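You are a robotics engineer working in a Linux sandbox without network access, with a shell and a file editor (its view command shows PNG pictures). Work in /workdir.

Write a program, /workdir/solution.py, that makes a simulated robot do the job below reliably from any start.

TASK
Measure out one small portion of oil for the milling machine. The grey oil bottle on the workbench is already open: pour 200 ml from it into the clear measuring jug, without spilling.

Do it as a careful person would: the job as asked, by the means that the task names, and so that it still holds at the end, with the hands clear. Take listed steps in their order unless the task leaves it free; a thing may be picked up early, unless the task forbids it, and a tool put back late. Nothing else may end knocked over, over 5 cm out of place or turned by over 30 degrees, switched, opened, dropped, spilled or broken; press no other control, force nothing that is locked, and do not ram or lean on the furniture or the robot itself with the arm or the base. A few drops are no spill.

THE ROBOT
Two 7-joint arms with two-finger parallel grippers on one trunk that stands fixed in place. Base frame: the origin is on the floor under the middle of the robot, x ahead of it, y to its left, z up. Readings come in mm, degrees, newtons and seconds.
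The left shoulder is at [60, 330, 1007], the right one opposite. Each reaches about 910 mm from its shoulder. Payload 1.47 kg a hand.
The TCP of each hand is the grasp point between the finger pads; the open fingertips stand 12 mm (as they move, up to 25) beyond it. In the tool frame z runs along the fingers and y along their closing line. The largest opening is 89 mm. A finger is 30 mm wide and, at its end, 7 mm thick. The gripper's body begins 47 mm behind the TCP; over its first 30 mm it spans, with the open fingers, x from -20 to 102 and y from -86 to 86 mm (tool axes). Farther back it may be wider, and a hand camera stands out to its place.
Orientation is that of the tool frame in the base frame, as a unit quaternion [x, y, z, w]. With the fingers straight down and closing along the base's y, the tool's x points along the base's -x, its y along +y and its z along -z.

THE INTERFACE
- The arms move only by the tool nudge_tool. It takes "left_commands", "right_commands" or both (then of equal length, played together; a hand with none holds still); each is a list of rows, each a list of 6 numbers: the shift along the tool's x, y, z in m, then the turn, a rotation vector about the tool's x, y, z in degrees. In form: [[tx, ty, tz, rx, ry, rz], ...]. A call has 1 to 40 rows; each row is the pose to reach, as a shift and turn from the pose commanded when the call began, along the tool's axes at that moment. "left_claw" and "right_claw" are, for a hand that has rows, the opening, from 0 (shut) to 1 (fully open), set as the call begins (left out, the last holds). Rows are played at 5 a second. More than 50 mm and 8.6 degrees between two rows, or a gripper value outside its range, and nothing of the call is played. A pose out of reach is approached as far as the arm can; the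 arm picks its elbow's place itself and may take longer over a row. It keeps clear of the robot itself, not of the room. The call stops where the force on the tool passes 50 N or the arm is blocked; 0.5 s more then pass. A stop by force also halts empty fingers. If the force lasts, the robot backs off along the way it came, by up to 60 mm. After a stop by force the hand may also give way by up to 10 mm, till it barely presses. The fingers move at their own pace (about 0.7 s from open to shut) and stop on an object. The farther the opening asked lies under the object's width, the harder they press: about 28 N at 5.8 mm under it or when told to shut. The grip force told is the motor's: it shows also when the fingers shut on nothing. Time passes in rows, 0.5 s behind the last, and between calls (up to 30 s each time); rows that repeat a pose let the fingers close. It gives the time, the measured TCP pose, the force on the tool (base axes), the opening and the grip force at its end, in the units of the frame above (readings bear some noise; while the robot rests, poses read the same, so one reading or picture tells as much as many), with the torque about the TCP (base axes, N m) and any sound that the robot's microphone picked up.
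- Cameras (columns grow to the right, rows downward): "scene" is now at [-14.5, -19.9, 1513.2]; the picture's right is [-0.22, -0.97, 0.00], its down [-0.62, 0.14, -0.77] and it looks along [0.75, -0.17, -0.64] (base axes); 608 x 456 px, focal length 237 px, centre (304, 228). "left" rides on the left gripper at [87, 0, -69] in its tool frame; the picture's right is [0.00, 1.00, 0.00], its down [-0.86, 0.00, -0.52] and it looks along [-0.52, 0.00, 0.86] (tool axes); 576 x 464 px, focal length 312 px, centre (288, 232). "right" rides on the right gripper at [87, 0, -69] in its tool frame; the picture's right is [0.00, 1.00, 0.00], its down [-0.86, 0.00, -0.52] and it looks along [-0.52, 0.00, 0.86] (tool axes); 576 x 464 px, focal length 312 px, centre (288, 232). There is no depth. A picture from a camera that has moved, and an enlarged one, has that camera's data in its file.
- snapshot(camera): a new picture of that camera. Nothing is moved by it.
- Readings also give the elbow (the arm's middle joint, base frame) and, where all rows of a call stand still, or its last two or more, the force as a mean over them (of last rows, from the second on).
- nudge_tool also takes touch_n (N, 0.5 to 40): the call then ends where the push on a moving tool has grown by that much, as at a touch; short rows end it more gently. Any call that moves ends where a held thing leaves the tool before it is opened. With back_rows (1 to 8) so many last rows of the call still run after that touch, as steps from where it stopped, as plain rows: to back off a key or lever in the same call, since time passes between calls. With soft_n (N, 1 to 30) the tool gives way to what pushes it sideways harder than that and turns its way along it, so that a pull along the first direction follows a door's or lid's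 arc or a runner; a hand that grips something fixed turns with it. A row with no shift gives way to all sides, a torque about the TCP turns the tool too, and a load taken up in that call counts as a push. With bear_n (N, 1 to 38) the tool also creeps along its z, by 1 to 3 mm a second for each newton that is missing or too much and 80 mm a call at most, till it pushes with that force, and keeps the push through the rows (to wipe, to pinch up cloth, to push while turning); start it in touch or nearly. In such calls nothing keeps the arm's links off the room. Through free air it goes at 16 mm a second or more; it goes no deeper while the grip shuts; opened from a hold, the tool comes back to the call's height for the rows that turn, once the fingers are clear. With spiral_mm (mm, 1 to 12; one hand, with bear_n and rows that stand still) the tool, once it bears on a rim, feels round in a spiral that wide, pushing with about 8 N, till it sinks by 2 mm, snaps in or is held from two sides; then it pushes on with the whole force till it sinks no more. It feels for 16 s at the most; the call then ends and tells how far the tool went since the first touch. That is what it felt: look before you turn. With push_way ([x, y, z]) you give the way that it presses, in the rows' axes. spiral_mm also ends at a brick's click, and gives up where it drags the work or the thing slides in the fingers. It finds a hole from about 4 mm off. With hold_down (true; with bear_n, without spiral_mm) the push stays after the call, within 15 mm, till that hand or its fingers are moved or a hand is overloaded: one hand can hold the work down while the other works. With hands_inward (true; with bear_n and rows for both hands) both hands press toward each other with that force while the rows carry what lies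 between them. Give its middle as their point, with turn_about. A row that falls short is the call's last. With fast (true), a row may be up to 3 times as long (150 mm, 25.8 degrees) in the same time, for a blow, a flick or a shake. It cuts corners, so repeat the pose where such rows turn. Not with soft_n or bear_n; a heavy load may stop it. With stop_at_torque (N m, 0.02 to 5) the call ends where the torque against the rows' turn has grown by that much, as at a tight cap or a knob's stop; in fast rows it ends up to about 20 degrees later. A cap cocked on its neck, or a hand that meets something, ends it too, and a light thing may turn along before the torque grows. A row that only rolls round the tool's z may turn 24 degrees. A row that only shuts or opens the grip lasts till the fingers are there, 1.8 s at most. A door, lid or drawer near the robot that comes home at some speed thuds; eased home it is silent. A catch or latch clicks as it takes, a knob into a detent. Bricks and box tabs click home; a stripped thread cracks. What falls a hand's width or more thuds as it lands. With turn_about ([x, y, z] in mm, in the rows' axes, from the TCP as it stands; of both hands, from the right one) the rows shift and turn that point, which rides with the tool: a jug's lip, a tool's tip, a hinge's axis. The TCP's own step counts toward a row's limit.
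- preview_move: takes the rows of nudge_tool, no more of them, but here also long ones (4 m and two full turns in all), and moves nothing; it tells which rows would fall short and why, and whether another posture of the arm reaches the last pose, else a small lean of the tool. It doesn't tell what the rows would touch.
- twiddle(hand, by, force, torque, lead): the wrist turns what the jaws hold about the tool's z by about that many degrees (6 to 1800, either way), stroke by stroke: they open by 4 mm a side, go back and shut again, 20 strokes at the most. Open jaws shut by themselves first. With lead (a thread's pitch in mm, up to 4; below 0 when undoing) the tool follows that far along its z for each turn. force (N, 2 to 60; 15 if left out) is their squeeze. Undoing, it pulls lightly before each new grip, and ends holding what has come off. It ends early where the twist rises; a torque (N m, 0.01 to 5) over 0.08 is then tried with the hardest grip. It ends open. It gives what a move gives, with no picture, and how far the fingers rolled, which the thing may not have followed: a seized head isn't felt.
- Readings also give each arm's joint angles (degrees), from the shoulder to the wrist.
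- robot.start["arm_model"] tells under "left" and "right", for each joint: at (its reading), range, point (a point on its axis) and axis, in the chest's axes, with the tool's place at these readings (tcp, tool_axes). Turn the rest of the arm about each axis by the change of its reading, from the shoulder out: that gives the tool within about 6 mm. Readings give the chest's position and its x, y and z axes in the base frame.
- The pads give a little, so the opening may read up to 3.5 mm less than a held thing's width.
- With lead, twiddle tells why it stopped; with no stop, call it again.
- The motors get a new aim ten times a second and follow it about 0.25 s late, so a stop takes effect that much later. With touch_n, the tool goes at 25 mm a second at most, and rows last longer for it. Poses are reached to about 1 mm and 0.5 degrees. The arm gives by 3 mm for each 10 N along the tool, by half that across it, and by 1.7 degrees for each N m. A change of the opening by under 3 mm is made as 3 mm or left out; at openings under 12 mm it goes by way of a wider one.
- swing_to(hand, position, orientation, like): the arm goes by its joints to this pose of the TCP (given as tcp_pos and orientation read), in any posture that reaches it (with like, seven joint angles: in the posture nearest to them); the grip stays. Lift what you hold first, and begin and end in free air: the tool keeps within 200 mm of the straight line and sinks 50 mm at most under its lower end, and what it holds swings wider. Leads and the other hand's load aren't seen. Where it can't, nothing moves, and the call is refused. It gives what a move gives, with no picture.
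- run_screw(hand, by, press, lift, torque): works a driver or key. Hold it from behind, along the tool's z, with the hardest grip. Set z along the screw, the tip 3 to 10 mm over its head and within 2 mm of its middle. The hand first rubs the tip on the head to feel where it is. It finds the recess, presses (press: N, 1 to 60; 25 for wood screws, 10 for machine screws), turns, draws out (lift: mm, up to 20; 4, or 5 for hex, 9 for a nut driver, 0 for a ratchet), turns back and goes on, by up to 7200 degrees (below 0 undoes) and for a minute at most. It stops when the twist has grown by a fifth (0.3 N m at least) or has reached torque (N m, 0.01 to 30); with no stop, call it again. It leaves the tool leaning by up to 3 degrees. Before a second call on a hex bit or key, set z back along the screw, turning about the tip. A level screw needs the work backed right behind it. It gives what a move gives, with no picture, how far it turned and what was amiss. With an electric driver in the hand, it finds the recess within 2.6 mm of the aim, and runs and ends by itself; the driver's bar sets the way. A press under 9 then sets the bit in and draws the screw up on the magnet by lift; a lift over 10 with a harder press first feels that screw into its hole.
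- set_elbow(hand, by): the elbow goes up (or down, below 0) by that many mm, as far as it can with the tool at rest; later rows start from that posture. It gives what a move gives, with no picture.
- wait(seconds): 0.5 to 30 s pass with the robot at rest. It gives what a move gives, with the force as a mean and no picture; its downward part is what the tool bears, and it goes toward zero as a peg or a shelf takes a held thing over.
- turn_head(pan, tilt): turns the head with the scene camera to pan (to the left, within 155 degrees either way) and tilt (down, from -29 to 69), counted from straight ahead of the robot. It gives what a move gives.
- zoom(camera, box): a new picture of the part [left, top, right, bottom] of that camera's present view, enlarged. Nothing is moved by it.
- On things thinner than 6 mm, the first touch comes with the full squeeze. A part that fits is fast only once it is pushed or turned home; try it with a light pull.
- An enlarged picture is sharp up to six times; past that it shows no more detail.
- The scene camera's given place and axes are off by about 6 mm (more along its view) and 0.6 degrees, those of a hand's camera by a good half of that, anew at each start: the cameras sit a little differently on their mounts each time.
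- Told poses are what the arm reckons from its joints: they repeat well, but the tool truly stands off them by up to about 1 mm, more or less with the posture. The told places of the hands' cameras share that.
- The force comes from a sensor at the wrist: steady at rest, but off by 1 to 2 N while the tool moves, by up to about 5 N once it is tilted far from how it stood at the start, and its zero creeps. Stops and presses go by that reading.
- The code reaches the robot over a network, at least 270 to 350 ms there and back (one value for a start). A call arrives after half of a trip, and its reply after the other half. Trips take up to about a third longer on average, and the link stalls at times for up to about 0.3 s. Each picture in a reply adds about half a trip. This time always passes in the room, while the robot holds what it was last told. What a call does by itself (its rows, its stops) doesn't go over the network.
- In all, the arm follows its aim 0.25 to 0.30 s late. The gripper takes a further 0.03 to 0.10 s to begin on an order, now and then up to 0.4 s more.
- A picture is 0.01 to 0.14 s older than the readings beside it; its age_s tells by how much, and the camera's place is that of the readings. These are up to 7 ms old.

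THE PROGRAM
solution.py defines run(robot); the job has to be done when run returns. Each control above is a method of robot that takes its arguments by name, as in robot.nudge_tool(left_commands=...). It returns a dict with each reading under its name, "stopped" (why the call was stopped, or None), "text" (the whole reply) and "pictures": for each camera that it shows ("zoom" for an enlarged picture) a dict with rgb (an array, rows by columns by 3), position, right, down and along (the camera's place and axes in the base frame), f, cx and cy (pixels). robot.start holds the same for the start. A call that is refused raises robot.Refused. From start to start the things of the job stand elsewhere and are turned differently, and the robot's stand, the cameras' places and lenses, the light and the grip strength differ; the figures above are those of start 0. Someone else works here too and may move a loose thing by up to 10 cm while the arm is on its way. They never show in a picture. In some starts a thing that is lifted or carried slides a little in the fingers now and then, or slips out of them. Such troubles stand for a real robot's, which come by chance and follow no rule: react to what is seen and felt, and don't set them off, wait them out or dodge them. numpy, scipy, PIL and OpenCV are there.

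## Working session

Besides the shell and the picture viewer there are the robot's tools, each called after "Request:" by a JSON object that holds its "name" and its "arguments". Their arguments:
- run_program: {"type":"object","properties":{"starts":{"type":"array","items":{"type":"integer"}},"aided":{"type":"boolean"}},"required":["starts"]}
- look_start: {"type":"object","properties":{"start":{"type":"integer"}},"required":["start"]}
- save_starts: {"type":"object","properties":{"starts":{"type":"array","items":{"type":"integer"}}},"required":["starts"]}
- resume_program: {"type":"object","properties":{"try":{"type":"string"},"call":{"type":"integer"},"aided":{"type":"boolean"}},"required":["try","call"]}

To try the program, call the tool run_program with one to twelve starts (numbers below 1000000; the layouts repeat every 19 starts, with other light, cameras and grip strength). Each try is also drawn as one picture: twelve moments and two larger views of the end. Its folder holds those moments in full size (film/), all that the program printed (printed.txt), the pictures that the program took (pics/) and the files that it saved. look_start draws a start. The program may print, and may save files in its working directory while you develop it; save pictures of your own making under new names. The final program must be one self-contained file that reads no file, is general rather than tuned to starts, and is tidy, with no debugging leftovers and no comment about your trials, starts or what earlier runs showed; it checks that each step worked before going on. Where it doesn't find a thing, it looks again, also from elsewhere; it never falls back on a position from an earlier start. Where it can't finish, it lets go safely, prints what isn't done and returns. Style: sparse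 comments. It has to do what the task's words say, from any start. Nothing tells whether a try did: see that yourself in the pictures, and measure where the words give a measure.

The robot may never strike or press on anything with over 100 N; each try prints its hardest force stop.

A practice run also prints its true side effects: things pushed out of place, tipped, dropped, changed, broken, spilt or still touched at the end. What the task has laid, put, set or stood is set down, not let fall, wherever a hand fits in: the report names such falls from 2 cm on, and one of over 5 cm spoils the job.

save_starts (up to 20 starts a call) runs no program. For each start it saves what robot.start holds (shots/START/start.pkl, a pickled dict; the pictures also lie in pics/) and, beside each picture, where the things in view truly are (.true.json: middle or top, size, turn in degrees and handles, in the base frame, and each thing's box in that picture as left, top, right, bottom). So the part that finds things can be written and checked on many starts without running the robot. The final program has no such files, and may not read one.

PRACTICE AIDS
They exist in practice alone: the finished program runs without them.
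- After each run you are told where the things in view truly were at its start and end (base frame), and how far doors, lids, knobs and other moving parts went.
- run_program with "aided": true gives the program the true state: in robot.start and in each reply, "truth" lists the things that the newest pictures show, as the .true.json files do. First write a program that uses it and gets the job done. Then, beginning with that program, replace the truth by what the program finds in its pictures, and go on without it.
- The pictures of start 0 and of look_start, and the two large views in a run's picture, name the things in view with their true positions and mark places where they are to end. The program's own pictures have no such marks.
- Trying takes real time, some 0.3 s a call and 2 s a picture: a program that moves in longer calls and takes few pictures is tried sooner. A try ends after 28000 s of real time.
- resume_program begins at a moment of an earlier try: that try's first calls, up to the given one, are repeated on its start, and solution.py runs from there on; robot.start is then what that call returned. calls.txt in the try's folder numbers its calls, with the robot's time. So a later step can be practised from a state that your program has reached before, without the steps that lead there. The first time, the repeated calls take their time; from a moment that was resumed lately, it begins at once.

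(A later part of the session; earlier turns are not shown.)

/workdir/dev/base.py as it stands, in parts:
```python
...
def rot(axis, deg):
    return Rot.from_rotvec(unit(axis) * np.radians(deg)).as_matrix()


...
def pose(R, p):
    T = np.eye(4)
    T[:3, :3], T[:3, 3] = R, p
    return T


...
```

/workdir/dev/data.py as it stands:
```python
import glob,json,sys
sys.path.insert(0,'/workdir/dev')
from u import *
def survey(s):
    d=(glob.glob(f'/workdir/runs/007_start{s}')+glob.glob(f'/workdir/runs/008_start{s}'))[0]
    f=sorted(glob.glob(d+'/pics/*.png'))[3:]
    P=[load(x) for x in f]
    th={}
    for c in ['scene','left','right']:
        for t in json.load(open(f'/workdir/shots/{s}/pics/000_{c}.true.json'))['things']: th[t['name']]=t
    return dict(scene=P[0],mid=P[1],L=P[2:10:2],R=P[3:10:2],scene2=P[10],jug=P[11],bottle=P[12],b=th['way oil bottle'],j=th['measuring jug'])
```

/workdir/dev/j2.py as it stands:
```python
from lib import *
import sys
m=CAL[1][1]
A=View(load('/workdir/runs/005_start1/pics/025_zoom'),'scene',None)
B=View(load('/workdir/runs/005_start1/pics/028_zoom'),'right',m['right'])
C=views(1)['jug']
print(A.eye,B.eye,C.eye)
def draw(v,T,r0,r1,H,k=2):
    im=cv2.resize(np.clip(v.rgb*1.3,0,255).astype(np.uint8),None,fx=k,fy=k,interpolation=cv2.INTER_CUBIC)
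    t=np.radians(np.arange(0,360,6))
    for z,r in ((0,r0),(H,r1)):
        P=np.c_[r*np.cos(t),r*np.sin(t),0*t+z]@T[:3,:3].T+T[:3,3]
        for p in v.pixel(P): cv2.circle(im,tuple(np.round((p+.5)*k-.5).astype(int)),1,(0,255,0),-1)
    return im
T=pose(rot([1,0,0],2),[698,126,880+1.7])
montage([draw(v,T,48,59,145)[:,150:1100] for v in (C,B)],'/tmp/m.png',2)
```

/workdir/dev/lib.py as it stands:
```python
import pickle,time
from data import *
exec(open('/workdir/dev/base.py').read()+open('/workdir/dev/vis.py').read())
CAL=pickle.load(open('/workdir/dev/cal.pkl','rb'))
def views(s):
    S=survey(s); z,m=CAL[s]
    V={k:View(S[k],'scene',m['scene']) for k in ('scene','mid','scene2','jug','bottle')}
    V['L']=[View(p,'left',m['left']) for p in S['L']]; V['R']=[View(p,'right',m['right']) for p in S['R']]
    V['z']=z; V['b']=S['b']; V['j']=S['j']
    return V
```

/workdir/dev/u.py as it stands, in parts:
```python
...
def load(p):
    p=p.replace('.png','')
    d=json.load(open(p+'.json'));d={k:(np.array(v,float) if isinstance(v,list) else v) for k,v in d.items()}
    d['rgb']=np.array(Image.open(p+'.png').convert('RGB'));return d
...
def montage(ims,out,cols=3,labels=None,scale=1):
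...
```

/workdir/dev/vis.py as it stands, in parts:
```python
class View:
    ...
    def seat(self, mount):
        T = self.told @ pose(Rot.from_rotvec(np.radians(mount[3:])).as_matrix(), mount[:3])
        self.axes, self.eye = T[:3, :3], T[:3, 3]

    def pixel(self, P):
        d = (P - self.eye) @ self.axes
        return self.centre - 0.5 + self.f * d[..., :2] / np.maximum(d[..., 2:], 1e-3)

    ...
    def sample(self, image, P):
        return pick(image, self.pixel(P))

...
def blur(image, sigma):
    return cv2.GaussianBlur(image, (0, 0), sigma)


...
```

View /tmp/m.png

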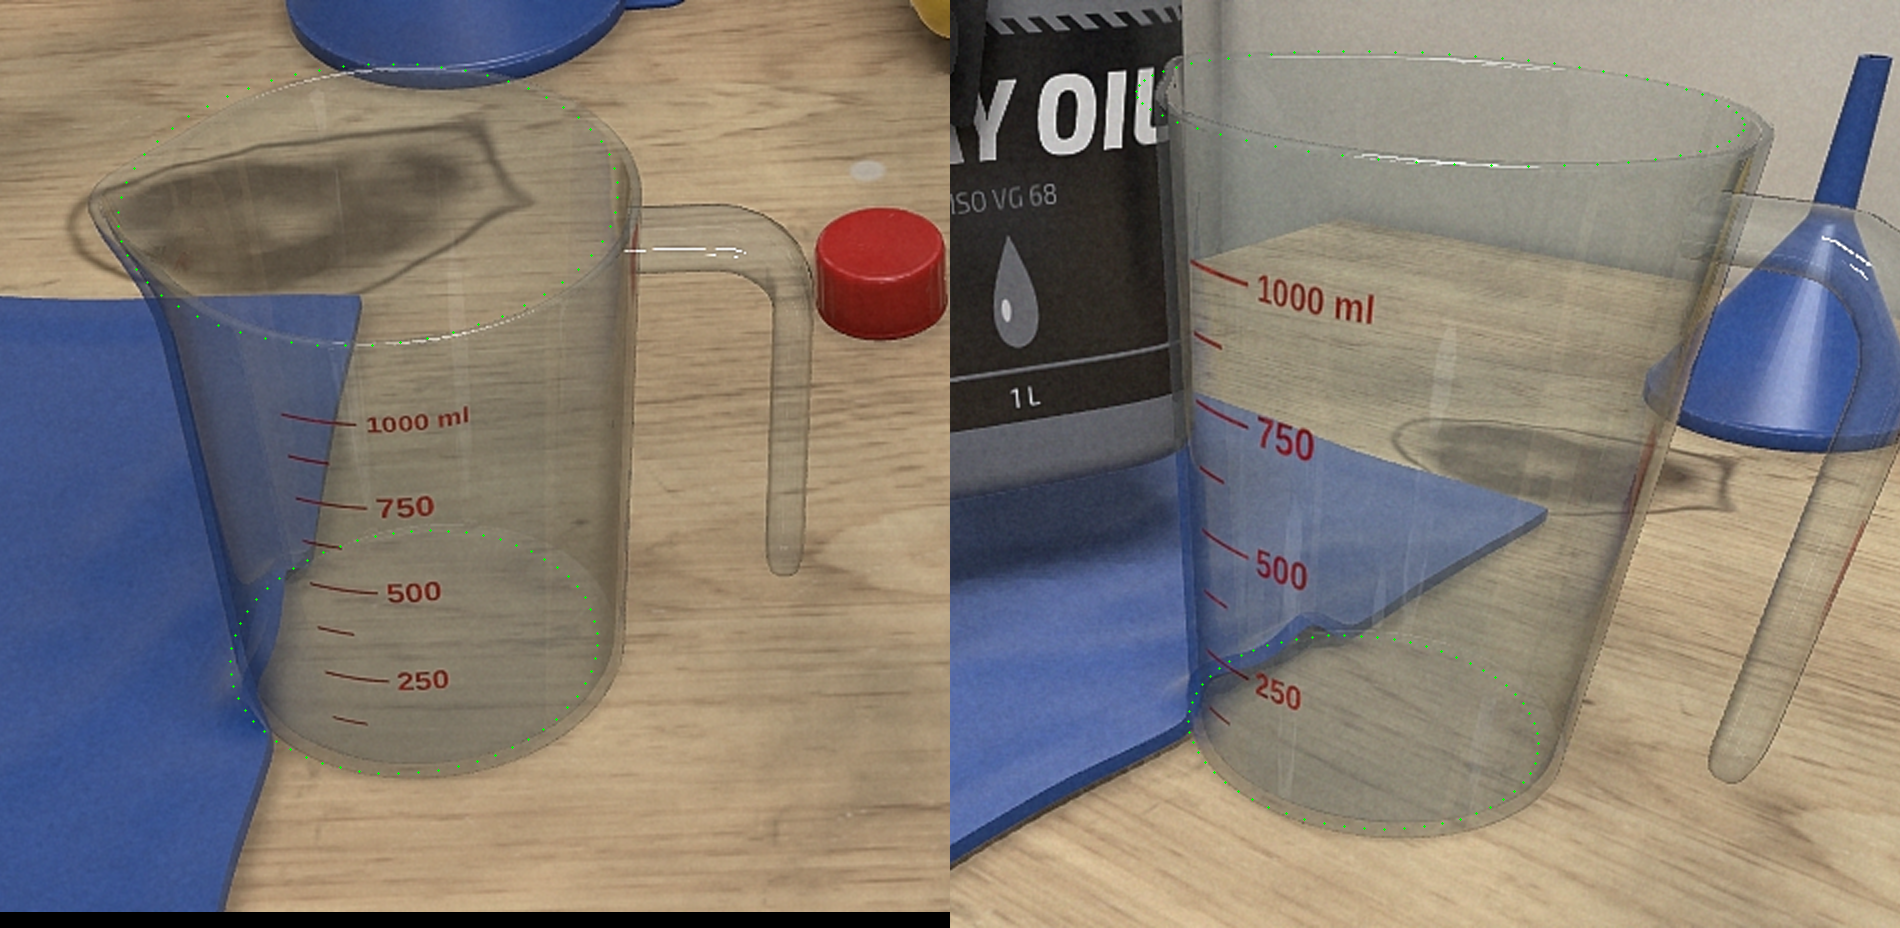

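```bash
cd /workdir/dev; cat > j3.py <<'E'
exec(open('j2.py').read().split("T=pose")[0])
c=lambda p,o:(np.array(p,float)+[150-o,0]+.5)/2-.5
tc=c([(281,414),(356,425),(289,456),(329,463),(296,498),(367,508),(303,541),(342,548),(311,584),(378,594),(318,628),(354,634),(326,672),(389,681),(333,717),(367,723)],0)
tb=c([(1191,261),(1248,286),(1194,332),(1222,348),(1197,400),(1248,428),(1200,466),(1224,483),(1203,530),(1248,558),(1205,591),(1227,608),(1207,649),(1248,679),(1210,707),(1230,724)],950)
rimC=c([(400,68),(500,76),(580,112),(632,165),(600,265),(520,318),(430,342),(340,345),(260,330)],0)
rimB=c([(1300,56),(1450,59),(1600,75),(1740,112),(1700,158),(1540,167),(1400,159),(1280,140)],950)
baseC=c([(300,757),(350,772),(420,777),(500,765),(570,733),(610,690)],0)
baseB=c([(1230,790),(1300,822),(1400,838),(1480,830),(1540,805)],950)
sideC=c([(639,300),(631,500),(625,630),(181,400),(207,530),(232,650)],0)
sideB=c([(1745,215),(1680,420),(1620,610),(1580,735),(1168,250),(1177,480),(1184,690)],950)
t=np.radians(np.arange(0,360,.5))
def ring(z,r): return np.c_[r*np.cos(t),r*np.sin(t),0*t+z]
def res(x,show=False):
    T=pose(rot([1,0,0],x[3])@rot([0,1,0],x[4]),x[:3]); r0,r1,H=x[5:8]
    C.seat(m['scene']+np.r_[x[8:10],0,0,0,0]); B.seat(m['right']+np.r_[x[10:12],0,0,0,0])
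    W=lambda X:X@T[:3,:3].T+T[:3,3]; o=[]
    z=np.repeat(x[12:20],2); a=np.radians(np.array([x[20],x[21],x[20],x[22]]*4)); r=r0+(r1-r0)*z/H
    X=W(np.c_[r*np.cos(a),r*np.sin(a),z])
    o+=[(C.pixel(X)-tc).ravel(),(B.pixel(X)-tb).ravel()]
    for v,rim,base,side in ((C,rimC,baseC,sideC),(B,rimB,baseB,sideB)):
        for pts,X in ((rim,ring(H,r1)),(base,ring(0.5,r0))):
            u=v.pixel(W(X)); k=np.linalg.norm(u[None]-pts[:,None],axis=2).argmin(1); e=u[(k+1)%720]-u[k-1]; e/=np.linalg.norm(e,axis=1)[:,None]
            o.append(np.cross(np.c_[e,0*e[:,0]],np.c_[pts-u[k],0*e[:,0]])[:,2])
        h=cv2.convexHull(v.pixel(W(np.r_[ring(H,r1),ring(0,r0)])).astype(np.float32))
        o.append([cv2.pointPolygonTest(h,tuple(map(float,p)),True) for p in side])
    if show: print([np.round(np.abs(k).mean(),2) for k in o])
    return np.r_[np.concatenate(o),x[8:12]/1.0,(x[2]-881.7)/1.]
x=np.r_[698,122,881.7,2,0,50,60,145,0,0,0,0,np.linspace(125,20,8),160,180,170]
r=least_squares(res,x,diff_step=None,x_scale=1,jac=lambda x:np.array([(res(x+e*.02)-res(x-e*.02))/.04 for e in np.eye(len(x))]).T,loss='soft_l1')
np.set_printoptions(precision=2);print(r.x);res(r.x,True)
x=r.x; z=x[12:20][::-1]; r_=x[5]+(x[6]-x[5])*(z[1:]+z[:-1])/2/x[7]
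print('dz',np.diff(z),'inner r',np.sqrt(125e3/np.pi/np.diff(z)),'outer',r_)
T=pose(rot([1,0,0],x[3])@rot([0,1,0],x[4]),x[:3])
a,zz=np.meshgrid(np.radians(np.arange(150,230,0.15)),np.arange(150,-5,-0.16)); rr=x[5]+(x[6]-x[5])*zz/x[7]
P=np.dstack([rr*np.cos(a),rr*np.sin(a),zz])@T[:3,:3].T+T[:3,3]
ims=[]
for v in (C,B):
    im=np.ascontiguousarray(v.sample(v.rgb,P))
    for aa in range(150,230,10): cv2.line(im,(int((aa-150)/.15),0),(int((aa-150)/.15),999),(0,255,0),1)
    for z_ in range(0,150,10): cv2.line(im,(0,int((150-z_)/.16)),(999,int((150-z_)/.16)),(0,255,0),1)
    ims.append(im)
montage(ims,'/tmp/m.png',2)
E
python3 j3.py
```

```text
[ -12.2   12.7 1514.6] [ 444.9  -37.9 1065.7] [  -9.2   -4.2 1513.5]
[695.64 119.67 883.49   1.76   0.66  50.99  59.   142.71   0.62  -0.03  -0.27   0.53 119.13 106.35  93.09  79.37  65.15  50.48  35.35  19.46 157.59 175.38
 167.74]
[np.float64(0.2), np.float64(0.35), np.float64(0.75), np.float64(0.81), np.float64(1.09), np.float64(0.94), np.float64(0.61), np.float64(1.05)]
dz [15.89 15.13 14.67 14.21 13.72 13.26 12.79] inner r [50.04 51.28 52.08 52.91 53.85 54.79 55.78] outer [52.53 53.4  54.23 55.05 55.83 56.59 57.32]
```

View /tmp/m.png

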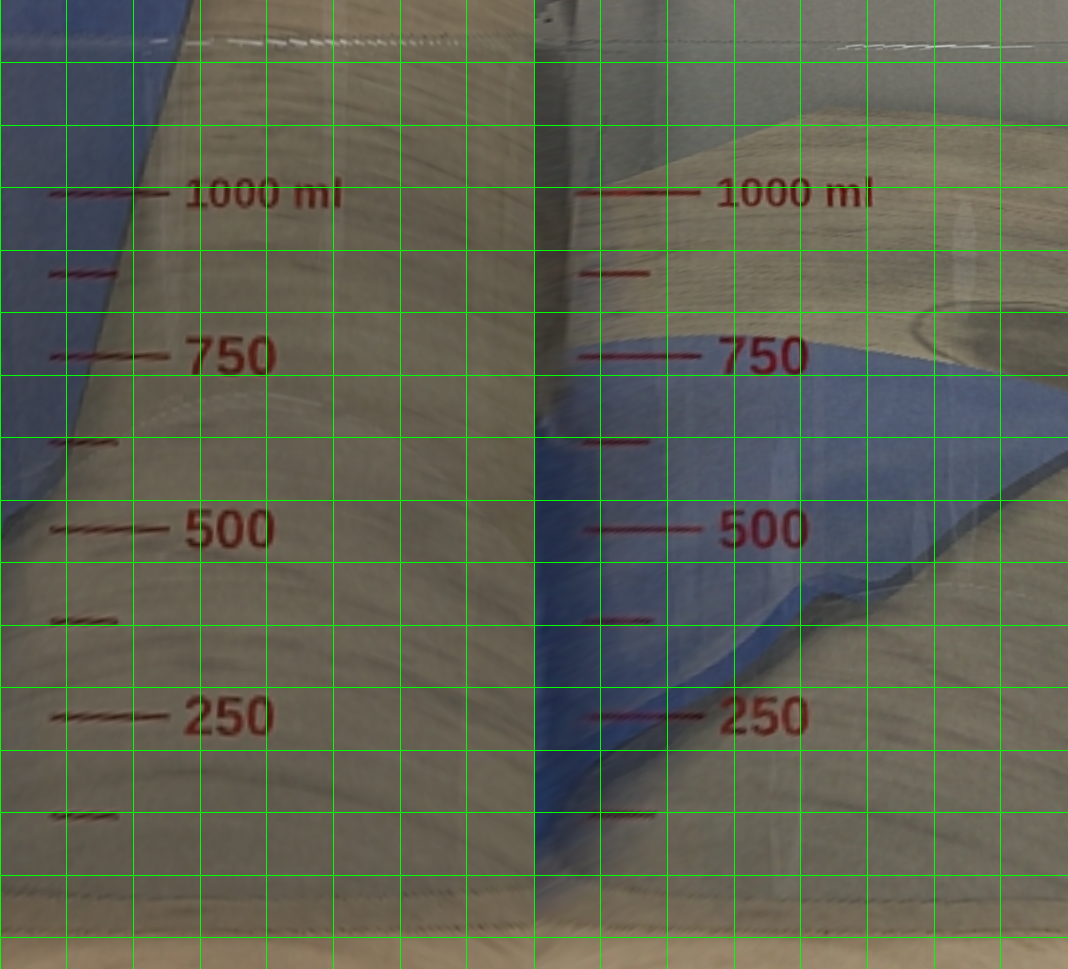

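```bash
cd /workdir/dev; cat > m3.py <<'E'
from lib import *
fs=sorted(glob.glob('/workdir/runs/006_start1/pics/*zoom.png'))
P=[load(f) for f in fs]; P=[(f,p) for f,p in zip(fs,P) if p['position'][2]>1400]
print([(f[-12:-9],round(p['f'])) for f,p in P])
def lg(p): return np.log(blur(p['rgb'].astype(np.float32),0.8)+8)
ims=[];ref=lg(P[0][1])
for f,p in [P[k] for k in (4,5,7,-1)]:
    ims.append(np.clip(p['rgb'][150:400,180:430]*1.4,0,255).astype(np.uint8))
for f,p in [P[k] for k in (4,5,7,-1)]:
    d=lg(p)-ref; y=d[...,:2].mean(2)-d[...,2]
    ims.append(np.clip(y[150:400,180:430]*300+40,0,255).astype(np.uint8))
montage(ims,'/tmp/m.png',4,scale=2)
E
python3 m3.py
```

```text
[('034', 1470), ('037', 1470), ('040', 1470), ('044', 1470), ('047', 1470), ('050', 1470), ('054', 1470), ('057', 1470), ('061', 1470), ('064', 1470), ('068', 1470)]
```

View /tmp/m.png

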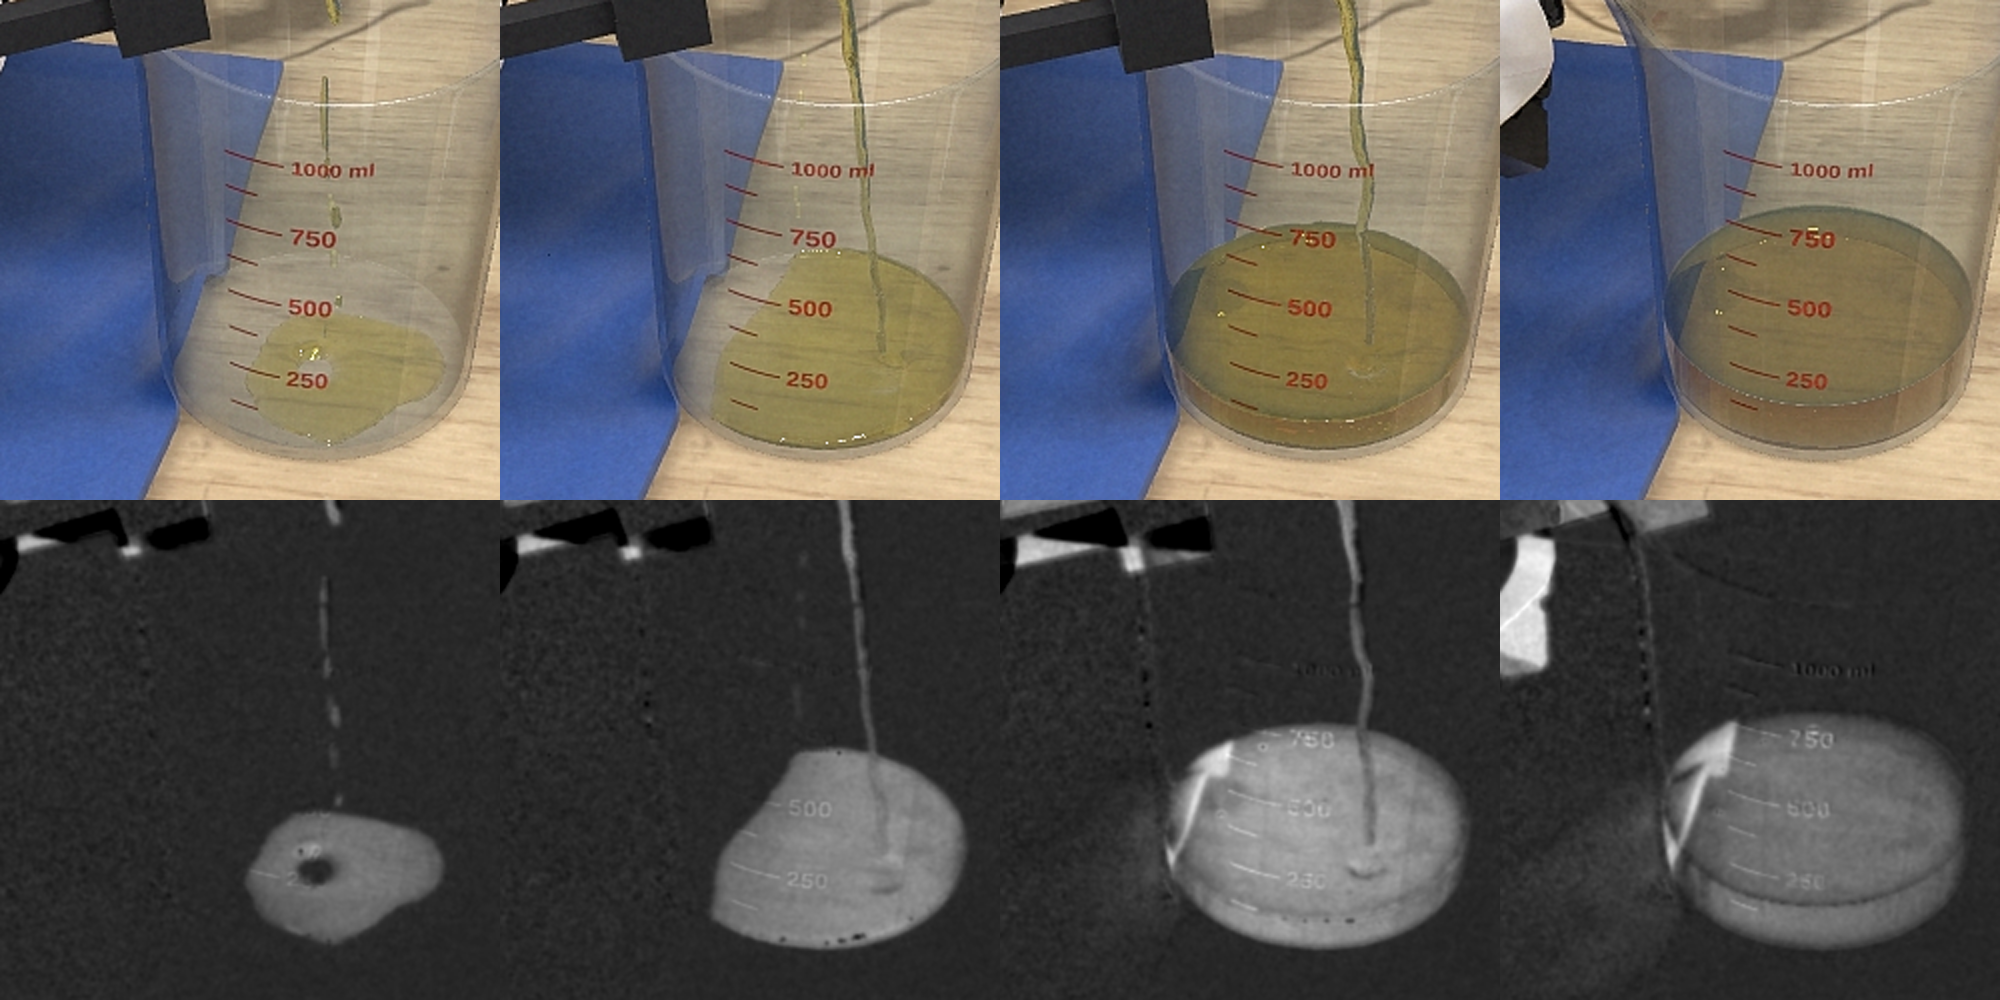

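```bash
cd /workdir/dev; cat > m4.py <<'E'
from lib import *
a=load('/workdir/runs/005_start1/pics/080_zoom');b=load('/workdir/runs/005_start1/pics/081_zoom');c=load('/workdir/runs/006_start1/pics/068_zoom')
f=lambda p,r,k:cv2.resize(np.clip(p['rgb'][r[1]:r[3],r[0]:r[2]]*1.5,0,255).astype(np.uint8),None,fx=k,fy=k,interpolation=cv2.INTER_CUBIC)
montage([f(a,(170,250,420,440),2.6),f(b,(190,220,410,410),3),f(c,(240,230,430,400),3.4)],'/tmp/m.png',3)
E
python3 m4.py; grep -n -i "mean force\|wait" /workdir/runs/005_start1/printed.txt | head -5; tail -n 22 /workdir/runs/005_start1/printed.txt | cut -c1-200
```

```text
51:left_mean force: [-0.92, -1.31, -5.18]
60:right_mean force: [-0.27, 0.29, 0.18]
time: 103.4
left_tcp_pos: [713.3, 237.8, 1034.8]
left_orientation: [0.665, -0.387, 0.615, -0.174]
left_wrist_force: [-1.0, -1.4, -5.2]
left_mean force: [-0.92, -1.31, -5.18]
left_moment: [-0.05, 0.21, 0.19]
left_grip_width: 57.2
left_finger_force: 28.0
left_joint angles: [22.3, 24.8, -24.0, 124.5, -20.2, -50.8, -25.5]
left_elbow: [222.0, 287.0, 1252.9]
right_tcp_pos: [487.8, -2.3, 970.2]
right_orientation: [0.72, 0.262, 0.604, -0.221]
right_wrist_force: [-0.2, 0.3, 0.2]
right_mean force: [-0.27, 0.29, 0.18]
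right_moment: [-0.03, 0.01, -0.06]
right_grip_width: 88.8
right_finger_force: 0.1
right_joint angles: [9.7, -4.6, 26.8, 144.7, 174.0, 40.8, -173.9]
right_elbow: [78.9, -302.9, 1302.9]
chest position: [0.2, -0.1, 1007.1]
chest axes: [[1.0, 0.0, -0.0001], [0.0, 1.0, 0.0], [0.0001, 0.0, 1.0]]
head pan, tilt: [8.0, 38.7]
```

View /tmp/m.png

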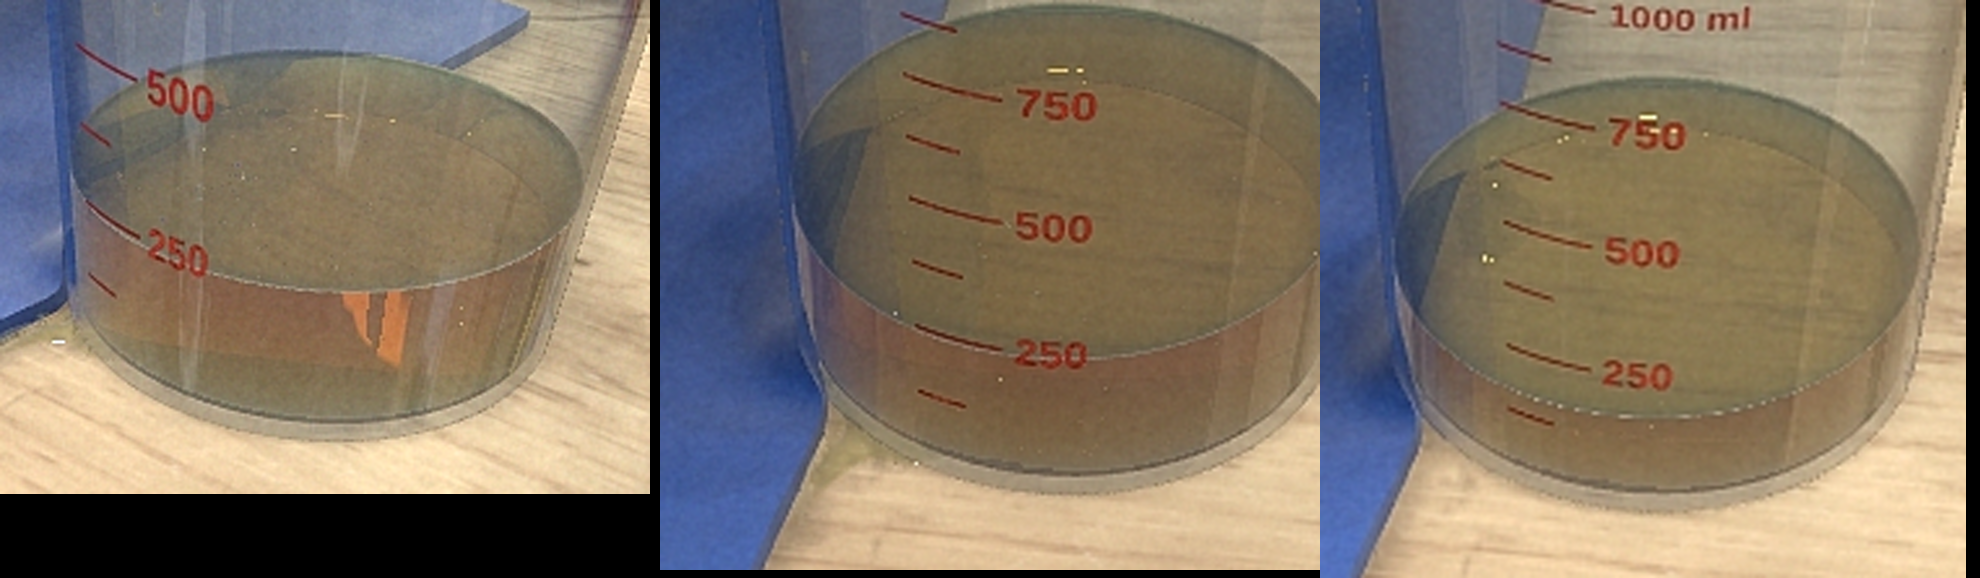

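```bash
cd /workdir/dev; cat > m5.py <<'E'
from lib import *
def ink(v,mm):
    lg=np.log(blur(v.rgb.astype(np.float32),0.5)+8); red=lg[...,0]-lg[...,1]
    k=int(mm)//2*2+1
    return np.clip(red-cv2.medianBlur(np.clip(red*150+128,0,255).astype(np.uint8),k)/150.+128/150,0,1)
ims=[]
for s in (2,10,3):
    V=views(s)
    for v,k in ((V['mid'],11),(V['jug'],21),(V['L'][0],11),(V['R'][3],11)):
        ims.append(np.clip(ink(v,k)*700,0,255).astype(np.uint8))
montage(ims,'/tmp/m.png',4,scale=0.83)
E
python3 m5.py
```

```text
(no output)
```

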